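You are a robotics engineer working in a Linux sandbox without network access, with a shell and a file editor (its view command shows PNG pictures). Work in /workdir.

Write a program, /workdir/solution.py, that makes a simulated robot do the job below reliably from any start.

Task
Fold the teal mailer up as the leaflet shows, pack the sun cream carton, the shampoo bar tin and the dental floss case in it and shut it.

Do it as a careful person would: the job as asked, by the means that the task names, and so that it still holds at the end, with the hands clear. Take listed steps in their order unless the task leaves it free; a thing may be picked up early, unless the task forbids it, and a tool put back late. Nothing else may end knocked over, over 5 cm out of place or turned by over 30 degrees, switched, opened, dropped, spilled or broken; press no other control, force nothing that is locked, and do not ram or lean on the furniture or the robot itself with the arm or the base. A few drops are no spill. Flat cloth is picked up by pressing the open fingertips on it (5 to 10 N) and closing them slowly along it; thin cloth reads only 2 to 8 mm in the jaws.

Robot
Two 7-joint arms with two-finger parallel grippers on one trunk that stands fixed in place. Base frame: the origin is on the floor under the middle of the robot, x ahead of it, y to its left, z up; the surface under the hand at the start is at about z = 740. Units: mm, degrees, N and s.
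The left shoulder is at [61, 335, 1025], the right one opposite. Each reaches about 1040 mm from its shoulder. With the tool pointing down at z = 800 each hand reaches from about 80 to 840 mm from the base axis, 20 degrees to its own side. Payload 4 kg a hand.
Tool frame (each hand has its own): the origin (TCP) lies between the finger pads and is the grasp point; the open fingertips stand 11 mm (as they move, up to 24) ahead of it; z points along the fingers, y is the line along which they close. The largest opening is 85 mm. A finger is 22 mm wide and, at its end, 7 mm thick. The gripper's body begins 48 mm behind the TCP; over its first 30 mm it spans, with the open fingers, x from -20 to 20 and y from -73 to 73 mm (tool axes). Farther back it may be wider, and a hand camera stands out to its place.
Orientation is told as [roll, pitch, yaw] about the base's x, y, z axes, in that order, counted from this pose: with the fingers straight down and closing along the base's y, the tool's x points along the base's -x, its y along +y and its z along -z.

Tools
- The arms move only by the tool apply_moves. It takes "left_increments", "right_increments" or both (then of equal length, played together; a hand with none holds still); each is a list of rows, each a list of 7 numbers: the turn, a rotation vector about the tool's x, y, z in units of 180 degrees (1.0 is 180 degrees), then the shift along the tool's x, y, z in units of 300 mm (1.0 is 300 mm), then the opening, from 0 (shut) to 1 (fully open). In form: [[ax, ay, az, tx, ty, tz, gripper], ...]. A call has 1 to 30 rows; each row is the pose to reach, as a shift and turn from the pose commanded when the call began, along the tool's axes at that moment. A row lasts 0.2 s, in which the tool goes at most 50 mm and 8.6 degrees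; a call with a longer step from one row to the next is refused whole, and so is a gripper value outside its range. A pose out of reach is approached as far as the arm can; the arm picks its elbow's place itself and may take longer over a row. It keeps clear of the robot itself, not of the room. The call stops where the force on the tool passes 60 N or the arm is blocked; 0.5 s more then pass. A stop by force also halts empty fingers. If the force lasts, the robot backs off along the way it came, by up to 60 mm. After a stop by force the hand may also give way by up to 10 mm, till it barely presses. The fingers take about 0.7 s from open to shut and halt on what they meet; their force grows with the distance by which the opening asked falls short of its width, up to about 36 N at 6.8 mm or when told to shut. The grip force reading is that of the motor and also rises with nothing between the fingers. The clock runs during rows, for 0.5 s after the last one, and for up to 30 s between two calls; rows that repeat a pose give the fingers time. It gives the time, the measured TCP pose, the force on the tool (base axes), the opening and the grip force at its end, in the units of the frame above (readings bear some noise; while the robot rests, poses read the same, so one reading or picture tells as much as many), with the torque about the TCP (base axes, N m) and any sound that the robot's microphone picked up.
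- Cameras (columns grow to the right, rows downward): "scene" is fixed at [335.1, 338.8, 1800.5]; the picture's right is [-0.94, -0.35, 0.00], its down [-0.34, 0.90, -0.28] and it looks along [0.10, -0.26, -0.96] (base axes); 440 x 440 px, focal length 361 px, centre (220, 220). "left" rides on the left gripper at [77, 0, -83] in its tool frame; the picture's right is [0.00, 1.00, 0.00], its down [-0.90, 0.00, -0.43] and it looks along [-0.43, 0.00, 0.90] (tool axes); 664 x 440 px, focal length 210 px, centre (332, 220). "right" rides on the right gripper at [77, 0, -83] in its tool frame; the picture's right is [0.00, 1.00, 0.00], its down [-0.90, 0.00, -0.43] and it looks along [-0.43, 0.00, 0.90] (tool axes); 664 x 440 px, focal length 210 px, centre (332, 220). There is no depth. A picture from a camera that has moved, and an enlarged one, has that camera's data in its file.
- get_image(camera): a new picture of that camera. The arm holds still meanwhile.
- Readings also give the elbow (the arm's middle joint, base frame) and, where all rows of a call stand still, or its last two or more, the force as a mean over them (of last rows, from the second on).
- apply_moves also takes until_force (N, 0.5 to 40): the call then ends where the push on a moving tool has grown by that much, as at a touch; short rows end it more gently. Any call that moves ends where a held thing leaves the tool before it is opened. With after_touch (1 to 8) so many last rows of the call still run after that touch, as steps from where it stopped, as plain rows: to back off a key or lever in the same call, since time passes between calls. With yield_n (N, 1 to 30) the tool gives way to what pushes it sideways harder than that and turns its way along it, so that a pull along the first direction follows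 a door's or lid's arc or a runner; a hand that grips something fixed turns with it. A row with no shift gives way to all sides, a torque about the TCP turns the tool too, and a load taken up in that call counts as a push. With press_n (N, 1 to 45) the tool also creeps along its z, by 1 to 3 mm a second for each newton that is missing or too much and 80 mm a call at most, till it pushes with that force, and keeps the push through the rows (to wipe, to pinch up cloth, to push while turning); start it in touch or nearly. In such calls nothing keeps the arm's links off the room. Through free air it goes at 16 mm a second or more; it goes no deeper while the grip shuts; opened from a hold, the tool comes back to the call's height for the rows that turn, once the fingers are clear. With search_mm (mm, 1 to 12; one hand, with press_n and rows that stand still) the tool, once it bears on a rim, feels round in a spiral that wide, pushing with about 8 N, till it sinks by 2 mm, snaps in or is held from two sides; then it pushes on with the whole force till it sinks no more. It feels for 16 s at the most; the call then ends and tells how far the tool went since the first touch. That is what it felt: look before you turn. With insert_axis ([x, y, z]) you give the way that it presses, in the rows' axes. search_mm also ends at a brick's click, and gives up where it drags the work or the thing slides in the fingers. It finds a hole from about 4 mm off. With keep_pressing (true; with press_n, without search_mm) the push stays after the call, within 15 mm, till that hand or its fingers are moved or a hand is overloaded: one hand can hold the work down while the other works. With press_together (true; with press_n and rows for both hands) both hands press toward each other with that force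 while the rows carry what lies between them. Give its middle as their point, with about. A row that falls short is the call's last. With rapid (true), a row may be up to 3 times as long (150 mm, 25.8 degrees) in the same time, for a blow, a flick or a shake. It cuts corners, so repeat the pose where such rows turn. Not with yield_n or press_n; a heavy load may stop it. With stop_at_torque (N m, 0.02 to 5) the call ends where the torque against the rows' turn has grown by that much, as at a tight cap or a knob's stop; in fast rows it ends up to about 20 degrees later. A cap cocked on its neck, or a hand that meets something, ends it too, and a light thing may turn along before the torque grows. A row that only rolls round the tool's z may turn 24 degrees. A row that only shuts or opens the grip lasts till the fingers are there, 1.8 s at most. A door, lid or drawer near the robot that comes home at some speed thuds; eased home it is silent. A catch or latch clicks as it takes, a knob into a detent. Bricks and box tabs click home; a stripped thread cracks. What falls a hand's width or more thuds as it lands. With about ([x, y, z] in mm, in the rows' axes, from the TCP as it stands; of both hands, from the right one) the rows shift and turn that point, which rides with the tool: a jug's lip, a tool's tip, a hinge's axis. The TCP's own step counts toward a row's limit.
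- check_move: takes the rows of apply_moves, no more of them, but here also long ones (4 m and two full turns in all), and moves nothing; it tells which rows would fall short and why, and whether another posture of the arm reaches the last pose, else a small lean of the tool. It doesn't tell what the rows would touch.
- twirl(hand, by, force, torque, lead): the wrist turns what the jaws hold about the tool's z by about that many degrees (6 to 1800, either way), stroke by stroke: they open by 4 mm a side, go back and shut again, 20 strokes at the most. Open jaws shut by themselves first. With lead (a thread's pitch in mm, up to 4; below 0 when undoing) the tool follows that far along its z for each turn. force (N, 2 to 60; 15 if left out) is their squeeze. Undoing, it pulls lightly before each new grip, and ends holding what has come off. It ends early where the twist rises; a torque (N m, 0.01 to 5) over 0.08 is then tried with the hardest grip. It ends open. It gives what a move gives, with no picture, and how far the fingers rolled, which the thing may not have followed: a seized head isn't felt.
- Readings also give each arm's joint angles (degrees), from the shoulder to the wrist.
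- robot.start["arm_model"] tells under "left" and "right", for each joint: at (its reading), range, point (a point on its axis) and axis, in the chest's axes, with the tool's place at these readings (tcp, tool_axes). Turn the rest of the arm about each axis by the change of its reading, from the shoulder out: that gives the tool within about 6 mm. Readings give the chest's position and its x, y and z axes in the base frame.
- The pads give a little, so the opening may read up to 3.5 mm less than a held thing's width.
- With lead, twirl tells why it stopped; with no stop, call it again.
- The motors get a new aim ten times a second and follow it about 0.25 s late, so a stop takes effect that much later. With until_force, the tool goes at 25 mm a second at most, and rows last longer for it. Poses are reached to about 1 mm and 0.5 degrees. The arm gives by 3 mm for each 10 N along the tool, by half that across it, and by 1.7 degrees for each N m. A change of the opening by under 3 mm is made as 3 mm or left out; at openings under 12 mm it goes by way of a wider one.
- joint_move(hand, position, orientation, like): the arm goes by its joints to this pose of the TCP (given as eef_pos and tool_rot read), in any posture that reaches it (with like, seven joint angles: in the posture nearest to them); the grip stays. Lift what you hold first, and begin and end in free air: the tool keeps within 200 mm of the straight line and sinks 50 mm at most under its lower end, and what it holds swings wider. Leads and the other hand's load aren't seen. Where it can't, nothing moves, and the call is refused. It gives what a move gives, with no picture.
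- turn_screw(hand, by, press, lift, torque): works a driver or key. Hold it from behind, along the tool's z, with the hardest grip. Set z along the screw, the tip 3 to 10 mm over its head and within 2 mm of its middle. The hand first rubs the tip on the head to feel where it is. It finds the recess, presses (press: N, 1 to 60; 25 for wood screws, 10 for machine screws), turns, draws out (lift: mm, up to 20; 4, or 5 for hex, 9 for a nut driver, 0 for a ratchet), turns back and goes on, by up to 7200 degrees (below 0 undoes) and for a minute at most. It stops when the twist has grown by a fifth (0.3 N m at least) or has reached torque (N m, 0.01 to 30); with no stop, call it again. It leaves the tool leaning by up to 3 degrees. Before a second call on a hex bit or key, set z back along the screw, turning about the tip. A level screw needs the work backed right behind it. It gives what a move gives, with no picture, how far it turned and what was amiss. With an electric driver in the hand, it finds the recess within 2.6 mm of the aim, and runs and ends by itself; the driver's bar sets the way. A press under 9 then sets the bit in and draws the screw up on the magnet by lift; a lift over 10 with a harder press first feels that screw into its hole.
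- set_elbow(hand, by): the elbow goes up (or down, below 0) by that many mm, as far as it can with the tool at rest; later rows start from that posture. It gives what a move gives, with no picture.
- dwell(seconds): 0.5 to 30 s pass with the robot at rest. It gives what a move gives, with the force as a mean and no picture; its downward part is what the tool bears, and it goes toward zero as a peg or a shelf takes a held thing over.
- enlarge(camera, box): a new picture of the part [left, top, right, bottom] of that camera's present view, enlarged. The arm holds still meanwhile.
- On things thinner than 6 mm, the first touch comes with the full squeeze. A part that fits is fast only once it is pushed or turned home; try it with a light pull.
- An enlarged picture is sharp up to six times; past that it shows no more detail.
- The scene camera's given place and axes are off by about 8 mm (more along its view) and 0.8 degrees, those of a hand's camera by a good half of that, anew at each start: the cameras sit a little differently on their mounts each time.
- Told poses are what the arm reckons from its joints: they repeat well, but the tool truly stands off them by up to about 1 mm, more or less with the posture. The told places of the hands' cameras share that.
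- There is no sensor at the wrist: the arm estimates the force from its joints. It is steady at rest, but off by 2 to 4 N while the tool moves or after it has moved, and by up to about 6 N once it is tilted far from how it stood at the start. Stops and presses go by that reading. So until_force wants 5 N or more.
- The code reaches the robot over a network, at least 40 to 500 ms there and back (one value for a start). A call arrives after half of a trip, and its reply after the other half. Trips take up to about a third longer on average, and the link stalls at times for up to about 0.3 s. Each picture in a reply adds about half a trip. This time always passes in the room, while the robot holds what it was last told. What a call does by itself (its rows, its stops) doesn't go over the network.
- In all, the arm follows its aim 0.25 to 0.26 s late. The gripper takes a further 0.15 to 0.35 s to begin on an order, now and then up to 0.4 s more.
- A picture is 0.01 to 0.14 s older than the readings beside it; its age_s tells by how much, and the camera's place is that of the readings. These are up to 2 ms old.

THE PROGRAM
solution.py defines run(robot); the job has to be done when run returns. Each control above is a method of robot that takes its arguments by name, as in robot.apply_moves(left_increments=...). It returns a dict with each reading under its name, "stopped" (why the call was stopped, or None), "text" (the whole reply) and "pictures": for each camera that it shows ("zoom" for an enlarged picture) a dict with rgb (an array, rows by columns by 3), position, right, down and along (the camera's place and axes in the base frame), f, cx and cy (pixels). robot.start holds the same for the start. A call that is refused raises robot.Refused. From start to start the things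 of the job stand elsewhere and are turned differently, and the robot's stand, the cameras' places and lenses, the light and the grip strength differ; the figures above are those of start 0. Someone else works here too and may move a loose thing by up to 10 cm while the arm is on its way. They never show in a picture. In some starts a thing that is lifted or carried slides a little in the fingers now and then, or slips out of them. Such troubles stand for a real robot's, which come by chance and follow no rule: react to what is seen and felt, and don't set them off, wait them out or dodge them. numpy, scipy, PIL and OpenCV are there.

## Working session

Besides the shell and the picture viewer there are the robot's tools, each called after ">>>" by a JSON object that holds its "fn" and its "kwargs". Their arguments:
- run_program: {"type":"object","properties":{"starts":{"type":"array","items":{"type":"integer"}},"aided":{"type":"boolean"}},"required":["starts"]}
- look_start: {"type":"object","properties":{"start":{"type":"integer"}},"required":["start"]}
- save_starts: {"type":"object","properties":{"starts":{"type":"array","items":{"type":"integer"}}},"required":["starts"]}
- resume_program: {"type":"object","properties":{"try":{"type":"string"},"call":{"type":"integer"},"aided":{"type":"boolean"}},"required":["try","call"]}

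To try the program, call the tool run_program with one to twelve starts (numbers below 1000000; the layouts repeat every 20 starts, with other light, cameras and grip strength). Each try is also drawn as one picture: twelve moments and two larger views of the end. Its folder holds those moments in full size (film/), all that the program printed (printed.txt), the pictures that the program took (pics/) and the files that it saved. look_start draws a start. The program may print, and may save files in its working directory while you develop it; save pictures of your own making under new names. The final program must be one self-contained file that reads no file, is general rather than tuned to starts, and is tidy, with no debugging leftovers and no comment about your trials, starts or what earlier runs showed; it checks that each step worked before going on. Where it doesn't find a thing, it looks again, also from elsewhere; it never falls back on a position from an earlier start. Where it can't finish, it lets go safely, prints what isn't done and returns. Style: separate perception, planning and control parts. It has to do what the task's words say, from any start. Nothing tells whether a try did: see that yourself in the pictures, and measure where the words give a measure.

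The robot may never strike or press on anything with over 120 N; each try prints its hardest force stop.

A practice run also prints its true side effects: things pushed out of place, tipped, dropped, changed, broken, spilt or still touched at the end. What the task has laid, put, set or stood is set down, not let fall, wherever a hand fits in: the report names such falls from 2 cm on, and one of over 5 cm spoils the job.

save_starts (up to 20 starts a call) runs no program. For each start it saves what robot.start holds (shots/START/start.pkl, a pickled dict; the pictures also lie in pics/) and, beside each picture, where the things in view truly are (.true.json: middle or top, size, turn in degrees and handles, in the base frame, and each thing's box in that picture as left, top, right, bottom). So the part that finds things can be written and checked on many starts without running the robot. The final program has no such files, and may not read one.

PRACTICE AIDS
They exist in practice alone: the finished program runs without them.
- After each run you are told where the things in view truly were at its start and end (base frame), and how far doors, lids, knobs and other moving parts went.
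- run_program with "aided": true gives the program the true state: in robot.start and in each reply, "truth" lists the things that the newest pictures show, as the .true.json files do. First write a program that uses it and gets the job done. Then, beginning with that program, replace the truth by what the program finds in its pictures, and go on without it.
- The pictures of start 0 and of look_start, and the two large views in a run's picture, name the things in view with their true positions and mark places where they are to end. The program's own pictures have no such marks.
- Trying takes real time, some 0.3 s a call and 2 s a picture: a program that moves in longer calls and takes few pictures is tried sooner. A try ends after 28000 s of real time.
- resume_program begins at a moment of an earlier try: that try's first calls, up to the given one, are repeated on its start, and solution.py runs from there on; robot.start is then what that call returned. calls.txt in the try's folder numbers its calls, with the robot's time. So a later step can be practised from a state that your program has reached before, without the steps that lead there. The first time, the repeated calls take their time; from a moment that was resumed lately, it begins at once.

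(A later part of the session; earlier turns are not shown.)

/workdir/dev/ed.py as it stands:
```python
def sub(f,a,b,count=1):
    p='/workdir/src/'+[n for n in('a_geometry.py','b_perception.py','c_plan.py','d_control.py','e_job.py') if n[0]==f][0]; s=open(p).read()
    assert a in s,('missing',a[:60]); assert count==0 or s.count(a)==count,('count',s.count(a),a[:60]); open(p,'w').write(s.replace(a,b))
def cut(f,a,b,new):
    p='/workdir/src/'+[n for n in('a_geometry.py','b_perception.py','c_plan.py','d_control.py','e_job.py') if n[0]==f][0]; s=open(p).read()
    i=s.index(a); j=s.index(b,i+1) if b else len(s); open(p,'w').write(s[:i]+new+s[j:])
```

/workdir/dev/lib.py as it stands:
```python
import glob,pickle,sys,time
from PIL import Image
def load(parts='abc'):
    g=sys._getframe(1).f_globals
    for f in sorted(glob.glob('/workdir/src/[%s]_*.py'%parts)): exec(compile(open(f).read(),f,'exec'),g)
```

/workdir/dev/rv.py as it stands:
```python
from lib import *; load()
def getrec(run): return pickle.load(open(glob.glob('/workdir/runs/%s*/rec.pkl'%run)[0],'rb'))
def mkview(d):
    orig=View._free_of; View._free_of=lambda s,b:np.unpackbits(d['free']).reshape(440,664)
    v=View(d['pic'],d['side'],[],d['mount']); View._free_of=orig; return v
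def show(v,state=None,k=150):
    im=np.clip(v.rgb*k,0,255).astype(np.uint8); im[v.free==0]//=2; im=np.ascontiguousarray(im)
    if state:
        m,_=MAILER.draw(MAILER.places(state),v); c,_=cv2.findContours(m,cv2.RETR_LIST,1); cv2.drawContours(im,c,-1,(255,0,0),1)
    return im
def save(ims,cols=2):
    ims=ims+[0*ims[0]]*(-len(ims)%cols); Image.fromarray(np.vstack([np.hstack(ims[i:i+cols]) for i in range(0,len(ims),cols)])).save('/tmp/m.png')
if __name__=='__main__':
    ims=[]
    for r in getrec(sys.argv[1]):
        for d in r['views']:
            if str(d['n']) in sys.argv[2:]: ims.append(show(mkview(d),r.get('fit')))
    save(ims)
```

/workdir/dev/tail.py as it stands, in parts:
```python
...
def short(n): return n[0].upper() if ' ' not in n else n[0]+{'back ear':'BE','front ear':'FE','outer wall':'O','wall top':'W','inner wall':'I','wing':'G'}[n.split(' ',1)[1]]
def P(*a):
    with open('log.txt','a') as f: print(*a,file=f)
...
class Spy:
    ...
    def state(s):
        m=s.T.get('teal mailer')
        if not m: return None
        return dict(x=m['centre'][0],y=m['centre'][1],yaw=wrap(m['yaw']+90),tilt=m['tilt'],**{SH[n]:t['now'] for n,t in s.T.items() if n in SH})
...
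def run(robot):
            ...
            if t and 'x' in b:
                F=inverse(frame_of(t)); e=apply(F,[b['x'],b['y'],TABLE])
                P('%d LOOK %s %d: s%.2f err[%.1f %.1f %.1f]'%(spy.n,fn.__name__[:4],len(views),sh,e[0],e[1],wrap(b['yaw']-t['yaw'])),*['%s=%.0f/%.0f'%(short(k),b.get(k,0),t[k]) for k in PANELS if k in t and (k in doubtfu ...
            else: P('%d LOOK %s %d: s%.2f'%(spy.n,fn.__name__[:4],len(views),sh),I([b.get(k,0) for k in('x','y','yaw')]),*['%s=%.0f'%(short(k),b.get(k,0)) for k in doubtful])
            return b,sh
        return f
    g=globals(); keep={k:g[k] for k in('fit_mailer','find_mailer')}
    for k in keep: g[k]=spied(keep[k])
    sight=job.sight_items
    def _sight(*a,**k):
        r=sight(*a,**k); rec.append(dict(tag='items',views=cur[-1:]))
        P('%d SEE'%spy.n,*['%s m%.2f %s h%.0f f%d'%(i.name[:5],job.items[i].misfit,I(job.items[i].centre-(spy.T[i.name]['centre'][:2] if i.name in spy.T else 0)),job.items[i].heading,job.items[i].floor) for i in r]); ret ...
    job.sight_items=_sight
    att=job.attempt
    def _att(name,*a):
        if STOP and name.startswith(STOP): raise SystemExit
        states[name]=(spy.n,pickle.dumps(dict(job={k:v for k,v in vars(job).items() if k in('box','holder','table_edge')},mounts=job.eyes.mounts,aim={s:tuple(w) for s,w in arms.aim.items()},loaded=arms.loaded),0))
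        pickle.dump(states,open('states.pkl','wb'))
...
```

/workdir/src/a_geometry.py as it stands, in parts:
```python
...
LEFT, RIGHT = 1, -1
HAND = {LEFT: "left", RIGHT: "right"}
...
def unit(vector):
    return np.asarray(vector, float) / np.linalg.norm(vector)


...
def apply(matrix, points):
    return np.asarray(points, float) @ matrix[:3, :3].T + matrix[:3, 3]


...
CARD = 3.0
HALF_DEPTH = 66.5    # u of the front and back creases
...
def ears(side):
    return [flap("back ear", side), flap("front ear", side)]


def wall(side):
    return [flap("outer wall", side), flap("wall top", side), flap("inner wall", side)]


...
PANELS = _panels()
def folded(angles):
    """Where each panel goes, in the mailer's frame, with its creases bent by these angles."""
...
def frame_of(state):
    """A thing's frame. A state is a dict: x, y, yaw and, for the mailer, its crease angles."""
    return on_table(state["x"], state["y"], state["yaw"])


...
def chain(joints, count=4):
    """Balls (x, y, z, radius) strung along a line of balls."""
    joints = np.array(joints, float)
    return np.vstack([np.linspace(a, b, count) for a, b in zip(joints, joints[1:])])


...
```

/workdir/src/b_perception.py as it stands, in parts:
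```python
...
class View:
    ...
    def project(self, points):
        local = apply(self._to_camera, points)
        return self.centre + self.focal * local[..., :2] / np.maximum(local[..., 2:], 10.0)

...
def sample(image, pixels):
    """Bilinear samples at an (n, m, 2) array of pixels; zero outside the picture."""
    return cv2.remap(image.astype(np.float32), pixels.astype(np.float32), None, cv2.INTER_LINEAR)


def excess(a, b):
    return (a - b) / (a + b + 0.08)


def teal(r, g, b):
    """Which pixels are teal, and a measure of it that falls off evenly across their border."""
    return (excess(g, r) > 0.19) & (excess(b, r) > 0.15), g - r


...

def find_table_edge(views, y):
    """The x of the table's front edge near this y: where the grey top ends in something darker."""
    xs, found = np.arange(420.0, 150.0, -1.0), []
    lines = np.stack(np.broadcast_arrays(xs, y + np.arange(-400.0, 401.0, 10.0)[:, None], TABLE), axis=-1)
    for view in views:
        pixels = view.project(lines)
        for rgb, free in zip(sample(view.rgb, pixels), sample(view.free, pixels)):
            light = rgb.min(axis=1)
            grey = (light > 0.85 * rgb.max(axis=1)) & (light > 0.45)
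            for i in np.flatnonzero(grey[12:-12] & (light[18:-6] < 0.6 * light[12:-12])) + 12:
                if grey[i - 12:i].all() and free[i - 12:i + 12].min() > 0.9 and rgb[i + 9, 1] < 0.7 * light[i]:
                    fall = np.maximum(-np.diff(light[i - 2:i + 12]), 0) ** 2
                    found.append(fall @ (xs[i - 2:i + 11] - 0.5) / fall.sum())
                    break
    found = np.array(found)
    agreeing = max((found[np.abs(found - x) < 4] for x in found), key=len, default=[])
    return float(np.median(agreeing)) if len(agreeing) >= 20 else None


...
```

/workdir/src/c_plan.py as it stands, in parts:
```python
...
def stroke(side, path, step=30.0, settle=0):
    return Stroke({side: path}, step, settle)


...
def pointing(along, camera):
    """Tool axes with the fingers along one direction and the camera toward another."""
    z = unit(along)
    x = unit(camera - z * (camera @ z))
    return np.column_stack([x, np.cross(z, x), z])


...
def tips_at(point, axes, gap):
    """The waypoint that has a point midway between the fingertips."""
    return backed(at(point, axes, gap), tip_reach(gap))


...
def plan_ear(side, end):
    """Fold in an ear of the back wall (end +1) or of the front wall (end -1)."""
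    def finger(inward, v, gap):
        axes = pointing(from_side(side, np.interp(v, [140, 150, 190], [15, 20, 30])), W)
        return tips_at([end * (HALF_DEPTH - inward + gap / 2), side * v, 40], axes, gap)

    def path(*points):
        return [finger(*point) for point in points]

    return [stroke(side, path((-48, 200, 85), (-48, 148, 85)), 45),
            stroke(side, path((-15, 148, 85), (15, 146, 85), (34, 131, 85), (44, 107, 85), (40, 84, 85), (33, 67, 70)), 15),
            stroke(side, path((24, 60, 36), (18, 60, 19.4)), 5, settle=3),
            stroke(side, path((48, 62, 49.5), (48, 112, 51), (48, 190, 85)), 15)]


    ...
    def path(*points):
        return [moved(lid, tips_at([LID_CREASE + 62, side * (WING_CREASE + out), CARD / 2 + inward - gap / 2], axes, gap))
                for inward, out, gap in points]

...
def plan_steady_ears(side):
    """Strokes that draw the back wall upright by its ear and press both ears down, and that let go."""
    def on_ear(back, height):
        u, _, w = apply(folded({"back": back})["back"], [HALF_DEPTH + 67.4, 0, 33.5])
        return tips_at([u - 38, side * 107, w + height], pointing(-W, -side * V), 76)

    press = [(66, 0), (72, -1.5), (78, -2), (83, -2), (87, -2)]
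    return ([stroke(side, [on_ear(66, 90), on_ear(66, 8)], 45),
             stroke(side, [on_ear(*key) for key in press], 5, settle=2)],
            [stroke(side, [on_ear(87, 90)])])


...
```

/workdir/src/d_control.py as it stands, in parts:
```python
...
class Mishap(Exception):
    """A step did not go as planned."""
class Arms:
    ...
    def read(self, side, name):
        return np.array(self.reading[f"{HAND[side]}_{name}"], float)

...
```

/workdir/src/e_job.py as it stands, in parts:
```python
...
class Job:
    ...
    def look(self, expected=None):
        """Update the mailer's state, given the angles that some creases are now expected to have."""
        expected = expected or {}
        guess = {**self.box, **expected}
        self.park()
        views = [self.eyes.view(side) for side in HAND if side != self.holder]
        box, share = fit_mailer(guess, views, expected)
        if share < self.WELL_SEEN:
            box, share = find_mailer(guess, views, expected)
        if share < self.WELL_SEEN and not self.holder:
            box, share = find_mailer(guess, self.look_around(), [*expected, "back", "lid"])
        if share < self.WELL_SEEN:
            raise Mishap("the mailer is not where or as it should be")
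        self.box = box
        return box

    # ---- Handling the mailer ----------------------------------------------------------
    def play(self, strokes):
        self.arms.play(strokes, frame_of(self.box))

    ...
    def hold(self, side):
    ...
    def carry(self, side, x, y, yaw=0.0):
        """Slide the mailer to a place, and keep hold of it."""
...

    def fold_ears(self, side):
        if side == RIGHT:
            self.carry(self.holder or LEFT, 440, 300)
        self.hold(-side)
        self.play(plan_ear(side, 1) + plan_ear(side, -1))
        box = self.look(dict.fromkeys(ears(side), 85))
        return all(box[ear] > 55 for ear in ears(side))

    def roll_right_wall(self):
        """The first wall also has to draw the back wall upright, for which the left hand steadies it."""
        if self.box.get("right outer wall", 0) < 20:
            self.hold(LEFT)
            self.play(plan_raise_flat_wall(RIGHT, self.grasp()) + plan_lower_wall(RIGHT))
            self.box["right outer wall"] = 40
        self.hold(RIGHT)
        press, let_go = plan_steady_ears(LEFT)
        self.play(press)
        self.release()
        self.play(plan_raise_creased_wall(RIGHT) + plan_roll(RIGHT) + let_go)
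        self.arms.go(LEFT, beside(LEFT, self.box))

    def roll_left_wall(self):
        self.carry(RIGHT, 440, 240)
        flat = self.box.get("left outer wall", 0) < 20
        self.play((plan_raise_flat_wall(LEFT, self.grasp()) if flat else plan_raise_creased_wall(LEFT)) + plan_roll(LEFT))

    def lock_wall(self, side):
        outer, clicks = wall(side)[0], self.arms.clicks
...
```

```bash
cd /workdir/dev; sed -n 56,78p st.py | cut -c1-260; grep -n "ear" e[0-9]*.py | grep "at(" | cut -c1-240 | head -20; cat mk.py; cat ed.py
```

```text
    x.mv('left',[b,both(18,0,0,0,.7)[1]]); x.grip('left',0,2); x.log('wing')
    play([both(18*(1-k),40*k,8*min(1,3*k),10*k,0) for k in np.linspace(0,1,7)[1:]],hold=1); x.log('40')
    play([both(0,B,8*(90-B)/50,10*(90-B)/50,0) for B in range(50,91,10)],hold=1); x.log('90')
    play([both(0,B,(90-B)*.9,0,0,fr=-10*(B-90)/40) for B in range(100,131,10)],hold=1); x.log('130')
    play([both(0,B,(90-B)*.9,0,0,fr=-10) for B in (138,top)],hold=2); x.log('top')
    x.upd(x.robot.dwell(seconds=5)); x.log('held')
    play([both(0,B,-25+(B-85)/(top-85)*((90-top)*.9+25),0,0) for B in np.linspace(top,85,7)],hold=1); x.log('back')
    x.grip('left',.7,2); x.mv('left',both(0,85,-25,0,.7,80)[1]); x.log('let go')
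def ear(x,s,e,phi=160,w=40):
    h=HAND[s]
    def at(a,b,g):
        R=aim(side(s,np.interp(b,[140,150,190],[15,20,30])),[0,0,1])
        return G(x,[e*(66.5-(a-g/2)),s*b,w],R,tipz(g),g/85)
    x.mv(h,[at(-48,200,85),at(-48,148,85)],step=45)
    arc=[at(-15,148,85),at(15,146,85),at(34,131,85),at(44,107,85),at(40,84,85),at(33,67,70)]
    g=45*np.tan(np.radians(180-phi))+3
    x.mv(h,arc,step=15); x.log('ear swept',[h])
    x.mv(h,[at(24,60,36),at(g-1.5,60,g)],step=5,hold=3); x.log('ear squeezed',[h])
    x.mv(h,[at(48,62,49.5),at(48,112,51),at(48,190,85)],step=15); x.log('ear done',[h])
def finger(x,s,b,w,el,g,u=0,cmd=None):
    """inner fingertip at (b,w)"""
    R=aim(side(s,el),[1,0,0]); e=np.radians(el)
    return G(x,[u,s*(b+g/2*np.sin(e)),w-g/2*np.cos(e)],R,tipz(g),g/85 if cmd is None else cmd)
import sys,glob,pickle,ast,time
# mk.py [final] [stop=NAME] [from=RUN:NAME] [norec] [extra.py]
src=''.join(open(f).read() for f in sorted(glob.glob('/workdir/src/[a-e]_*.py')))
if 'final' not in sys.argv:
    src+=open('/workdir/dev/tail.py').read()
    for a in sys.argv[1:]:
        if a.startswith('stop='): src+='STOP=%r\n'%a[5:]
        if a=='norec': src+='REC=False\n'
        if a.endswith('.py'): src+=open('/workdir/dev/'+a).read()
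        if a.startswith('from='):
            r,n=a[5:].split(':'); d=glob.glob('/workdir/runs/%s*'%r)[0]; S=pickle.load(open(d+'/states.pkl','rb')); k=[k for k in S if n in k][0]
            src+='RESUME=%r\n'%((k,)+S[k],); print('resume',d.split('/')[-1],S[k][0])
ast.parse(src); open('/workdir/solution.py','w').write(src); print(time.strftime('%T'),src.count('\n'),'lines')
def sub(f,a,b,count=1):
    p='/workdir/src/'+[n for n in('a_geometry.py','b_perception.py','c_plan.py','d_control.py','e_job.py') if n[0]==f][0]; s=open(p).read()
    assert a in s,('missing',a[:60]); assert count==0 or s.count(a)==count,('count',s.count(a),a[:60]); open(p,'w').write(s.replace(a,b))
def cut(f,a,b,new):
    p='/workdir/src/'+[n for n in('a_geometry.py','b_perception.py','c_plan.py','d_control.py','e_job.py') if n[0]==f][0]; s=open(p).read()
    i=s.index(a); j=s.index(b,i+1) if b else len(s); open(p,'w').write(s[:i]+new+s[j:])
```

```bash
cd /workdir/dev; for s in 1 3; do echo start $s; grep -n -B9 -A14 "fingers missed it" ../runs/037_start$s/log.txt | cut -c1-200; done
```

```text
start 1
163-170 pack R[-23 26 210] F[0 -3 0] w63  
164-171 pack R[-15 -57 269] F[0 -1 -3] w83  
165-== pack the dental floss case call 172 t=355 edge 212
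166-173 locate R[159 -557 157] F[1 -1 1] w83  
167-174 SEE denta m0.05 [-1 0] h24 f6 sun c m0.34 [5 0] h110 f6
168-175 pick R[129 -486 120] F[1 -2 1] w83  
169-176 SEE denta m0.17 [-1 2] h24 f6
170-177 pick R[129 -486 40] F[-1 -1 2] w70  
171-178 pick R[130 -486 24] F[1 0 3] w71 e8  stopped in row 6 (right hand): the force on the tool changed by as much as 
172:!! Could not pack the dental floss case: the fingers missed it
173-179 back_off R[129 -486 28] F[0 0 -1] w84  
174-180 back_off R[126 -477 98] F[0 -1 0] w84  
175-181 back_off R[125 -478 229] F[2 -1 1] w84  
176-182 park R[-3 -244 232] F[2 0 -1] w84  
177-184 LOOK fit_ 2: s0.89 err[2.5 -1.3 0.4] 0.1s
178-185 locate R[160 -554 158] F[-2 0 -1] w84 [-3 1 0 0]  
179-186 SEE denta m0.05 [0 -1] h23 f6 sun c m0.32 [5 1] h110 f6
180-187 locate R[100 -546 159] F[1 -1 -1] w84  
181-188 SEE denta m0.06 [0 0] h23 f6 sun c m0.22 [4 -1] h110 f6
182-189 pick R[70 -474 121] F[1 -3 0] w84  
183-190 SEE denta m0.12 [-1 2] h23 f6 sun c m0.28 [3 2] h110 f6
184-191 pick R[70 -474 41] F[1 -2 1] w71  
185-192 pick R[71 -474 16] F[0 -3 0] w71  
186-193 pick R[71 -475 11] F[0 -3 0] w50  
start 3
150-== pack the shampoo bar tin call 157 t=303 edge 213
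151-158 find R[58 -431 290] F[0 1 -4] w85 [-3 0 0 0]  
152-159 SEE denta m0.08 [0 1] h5 f6 shamp m0.03 [1 -1] h114 f6
153-160 locate R[48 -439 159] F[-2 0 -4] w85  
154-161 SEE denta m0.07 [-1 0] h5 f6 shamp m0.05 [1 -1] h74 f6 sun c m0.18 [4 -1] h93 f6
155-162 pick R[8 -372 121] F[-2 0 -3] w85  
156-163 SEE denta m0.15 [-1 3] h6 f6 shamp m0.08 [1 0] h81 f6 sun c m0.11 [3 1] h92 f6
157-164 pick R[8 -372 44] F[-1 0 -2] w74  
158-165 pick R[10 -373 27] F[0 0 -1] w74 e11  stopped in row 6 (right hand): the force on the tool changed by as much as 
159:!! Could not pack the shampoo bar tin: the fingers missed it
160-166 back_off R[9 -372 30] F[-2 2 -4] w85  
161-167 back_off R[4 -364 101] F[-1 -1 -2] w85  
162-168 back_off R[4 -363 229] F[0 -1 -2] w85  
163-169 park R[-2 -242 233] F[-1 0 -6] w85  
164-171 LOOK fit_ 2: s0.92 err[3.7 -0.1 0.2] 0.1s
165-172 locate R[45 -439 159] F[0 0 -4] w85 [-4 0 0 0]  
166-173 SEE denta m0.07 [-1 -1] h6 f6 shamp m0.08 [1 -1] h171 f6 sun c m0.16 [4 -2] h92 f6
167-174 locate R[56 -422 160] F[-2 0 -3] w85  
168-175 SEE denta m0.06 [-1 -1] h6 f6 shamp m0.04 [1 -1] h75 f6 sun c m0.23 [3 -1] h92 f6
169-176 pick R[-18 -401 120] F[-1 0 -3] w85  
170-177 SEE denta m0.09 [-2 0] h6 f6 shamp m0.08 [-1 0] h164 f6 sun c m0.12 [1 -1] h93 f6
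171-178 pick R[-19 -402 43] F[0 0 -1] w73  
172-179 pick R[-19 -401 16] F[0 3 -1] w73  
173-180 pick R[-18 -401 11] F[0 3 -1] w52  
```

```bash
cd /workdir/dev; cat > pk1.py <<'E'
from rv import *
ims=[]
for run,ns in (('037_start1',(174,176)),('037_start3',(161,163))):
  for r in getrec(run):
    for d in r['views']:
        if d['n'] in ns:
            ims.append(show(mkview(d)))
            for n,t in d['truth'].items():
                if any(k in n for k in('tin','floss','carton','board')): print(run,d['n'],n,t['centre'],t['size'],t['yaw'])
save(ims)
E
python3 pk1.py
```

```text
037_start1 174 sun cream carton [396.0, -327.0, 756.0] [105.0, 36.0, 21.0] -70.0
037_start1 174 shampoo bar tin [398.0, 226.0, 752.0] [53.0, 53.0, 19.0] -21.0
037_start1 174 dental floss case [556.0, -286.0, 754.0] [44.0, 50.0, 17.0] -67.0
037_start1 174 toiletry board [477.0, -302.0, 745.0] [140.0, 260.0, 10.0] -73.0
037_start1 176 sun cream carton [396.0, -327.0, 756.0] [105.0, 36.0, 21.0] -70.0
037_start1 176 shampoo bar tin [398.0, 226.0, 752.0] [53.0, 53.0, 19.0] -21.0
037_start1 176 dental floss case [556.0, -286.0, 754.0] [44.0, 50.0, 17.0] -67.0
037_start1 176 toiletry board [477.0, -302.0, 745.0] [140.0, 260.0, 10.0] -73.0
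037_start3 161 sun cream carton [351.0, -182.0, 756.0] [105.0, 36.0, 21.0] -88.0
037_start3 161 shampoo bar tin [431.0, -170.0, 755.0] [53.0, 53.0, 19.0] -99.0
037_start3 161 dental floss case [516.0, -191.0, 754.0] [44.0, 50.0, 17.0] -85.0
037_start3 161 toiletry board [436.0, -183.0, 745.0] [140.0, 260.0, 10.0] -91.0
037_start3 163 sun cream carton [351.0, -182.0, 756.0] [105.0, 36.0, 21.0] -88.0
037_start3 163 shampoo bar tin [431.0, -170.0, 755.0] [53.0, 53.0, 19.0] -99.0
037_start3 163 dental floss case [516.0, -191.0, 754.0] [44.0, 50.0, 17.0] -85.0
037_start3 163 toiletry board [436.0, -183.0, 745.0] [140.0, 260.0, 10.0] -91.0
```

View /tmp/m.png

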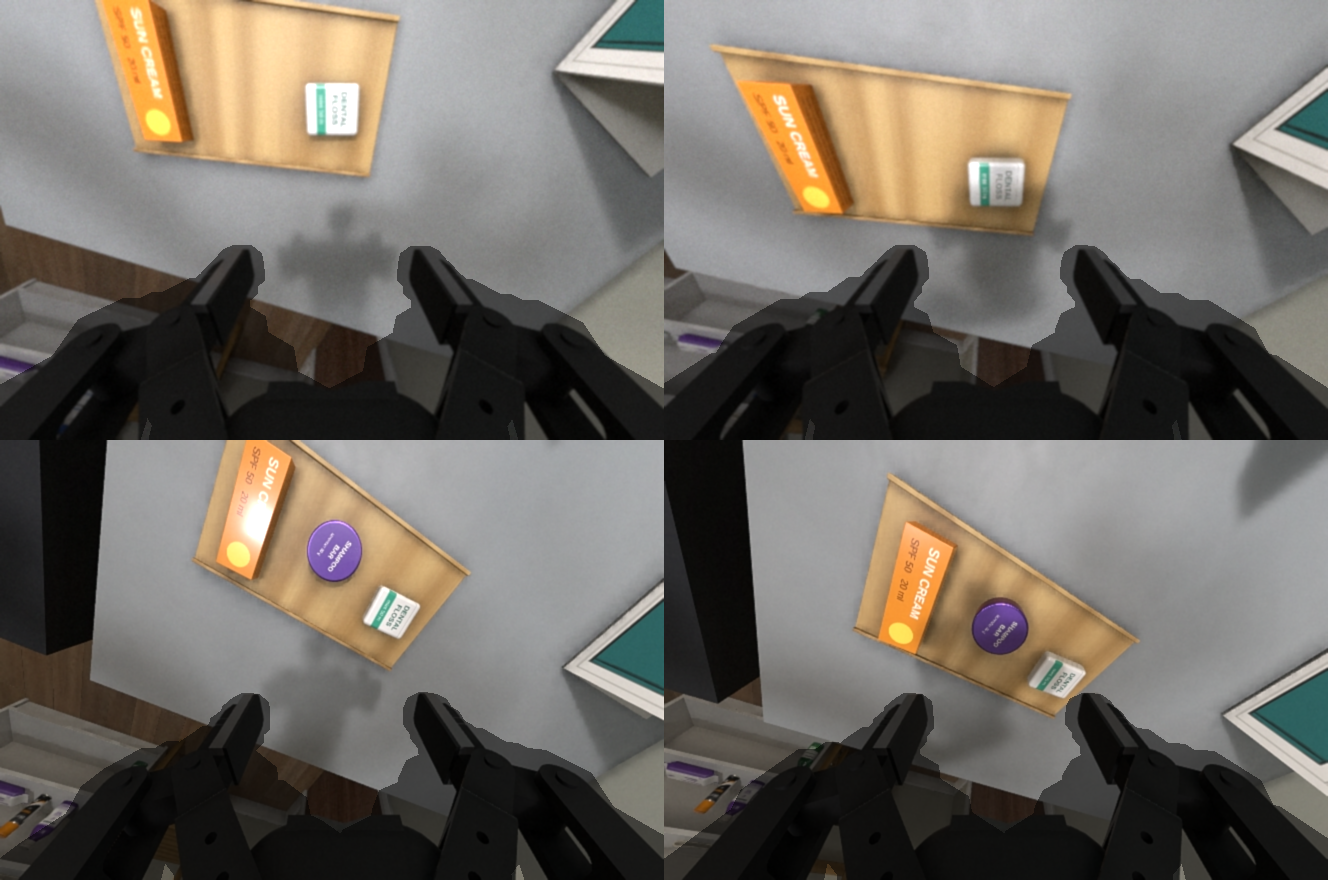

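```bash
cd /workdir/dev; cat > /tmp/e.py <<'E'
from ed import *
sub('b','''def find_table_edge(''','''def ear_angles(state, views):
    """The angles of those ears whose brown cut edge shows as a line across the teal."""
    hues = [excess(view.rgb[..., 1], view.rgb[..., 0]) for view in views]

    def contrast(name, angle):
        corners = np.array([(u, v, CARD / 2) for u, v in PANELS[name].outline[1:4]])
        edge = apply(frame_of(state) @ folded({**state, name: angle})[name], chain(corners, 10)[2:])
        total = 0.0
        for view, hue in zip(views, hues):
            pixels = view.project(edge)
            lines = pixels[:, None] + np.outer([-4, 0, 4], unit((pixels[-1] - pixels[0])[::-1] * [1, -1]))
            before, on, after = sample(hue, lines).T
            total += np.mean((np.minimum(before, after) - on) * (sample(view.free, lines).min(axis=1) > 0.9))
        return total

    showing = [ear for side in HAND for ear in ears(side) if state.get(ear) and state.get(wall(side)[0], 0) < 60]
    best = {ear: max((contrast(ear, angle), angle) for angle in range(40, 125, 2)) for ear in showing}
    return {ear: angle for ear, (score, angle) in best.items() if score > 0.12}


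def find_table_edge(''')
sub('e','''        self.box = box
        return box
''','''        self.box = {**box, **ear_angles(box, views)}
        return self.box
''')
cut('e','    def fold_ears(','    def roll_right_wall','''    def fold_ears(self, side):
        """Fold in the ears that stand out, as even a little of that would jam the side wall."""
        def standing_out():
            return [end for end, ear in zip((1, -1), ears(side)) if self.box.get(ear, 0) < 81]

        if standing_out():
            if side == RIGHT:
                self.carry(self.holder or LEFT, 440, 300)
            self.hold(-side)
            for end in standing_out():
                self.play(plan_ear(side, end))
            self.look(dict.fromkeys(ears(side), 85))
        return not standing_out()

''')
sub('e','''        flat = self.box.get("left outer wall", 0) < 20
''','''        flat = self.box.get("left outer wall", 0) < 20
        if flat and not self.fold_ears(LEFT):
            raise Mishap("an ear stands out")
''')
sub('c','''            stroke(side, path((48, 62, 49.5), (48, 112, 51), (48, 190, 85)), 15)]''','''            stroke(side, path((24, 60, 36)), settle=2),
            stroke(side, path((33, 70, 70), (42, 86, 85), (46, 107, 85), (46, 190, 85)), 15)]''')
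sub('c','''    def on_ear(back, height):
        u, _, w = apply(folded({"back": back})["back"], [HALF_DEPTH + 67.4, 0, 33.5])
        return tips_at([u - 38, side * 107, w + height], pointing(-W, -side * V), 76)''','''    def on_ear(back, height, v=107):
        u, _, w = apply(folded({"back": back})["back"], [HALF_DEPTH + 67.4, 0, 33.5])
        return tips_at([u - 38, side * v, w + height], pointing(-W, -side * V), 76)''')
sub('c','''[stroke(side, [on_ear(87, 90)])])''','''[stroke(side, [on_ear(87, -2, 103)], 2), stroke(side, [on_ear(87, 90, 103)])])''')
E
python3 /tmp/e.py
python3 - <<'E'
s=open('/workdir/dev/tail.py').read()
s=s.replace("    sight=job.sight_items\n","""    keep['ear_angles']=ea=g['ear_angles']
    def _ea(b,v):
        r=ea(b,v); t=spy.state() or {}
        if r: P('   EARS',*['%s=%.0f/%.0f'%(short(k),a,t.get(k,0)) for k,a in r.items()])
        return r
    g['ear_angles']=_ea
    sight=job.sight_items
""")
open('/workdir/dev/tail.py','w').write(s)
E
python3 mk.py; nproc; free -g | head -2
```

```text
07:36:15 1559 lines
2
               total        used        free      shared  buff/cache   available
Mem:               3           0           3           0           0           3Traceback (most recent call last):
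  File "/tmp/e.py", line 1, in <module>
    from ed import *
ModuleNotFoundError: No module named 'ed'
```

```bash
cd /workdir/dev; PYTHONPATH=. python3 /tmp/e.py && python3 mk.py && timeout 500 python3 mock2.py 0 2>&1 | tail -15
```

```text
07:36:21 1588 lines
start 0
13 fold_front (12) table -17
76 lock_wall/roll_right_wall (9) box 8 left back ear row 8 left
208 shut/park (12) box -8 tuck row 1 left
The mailer is folded, packed and shut.
209 calls 367 s
```

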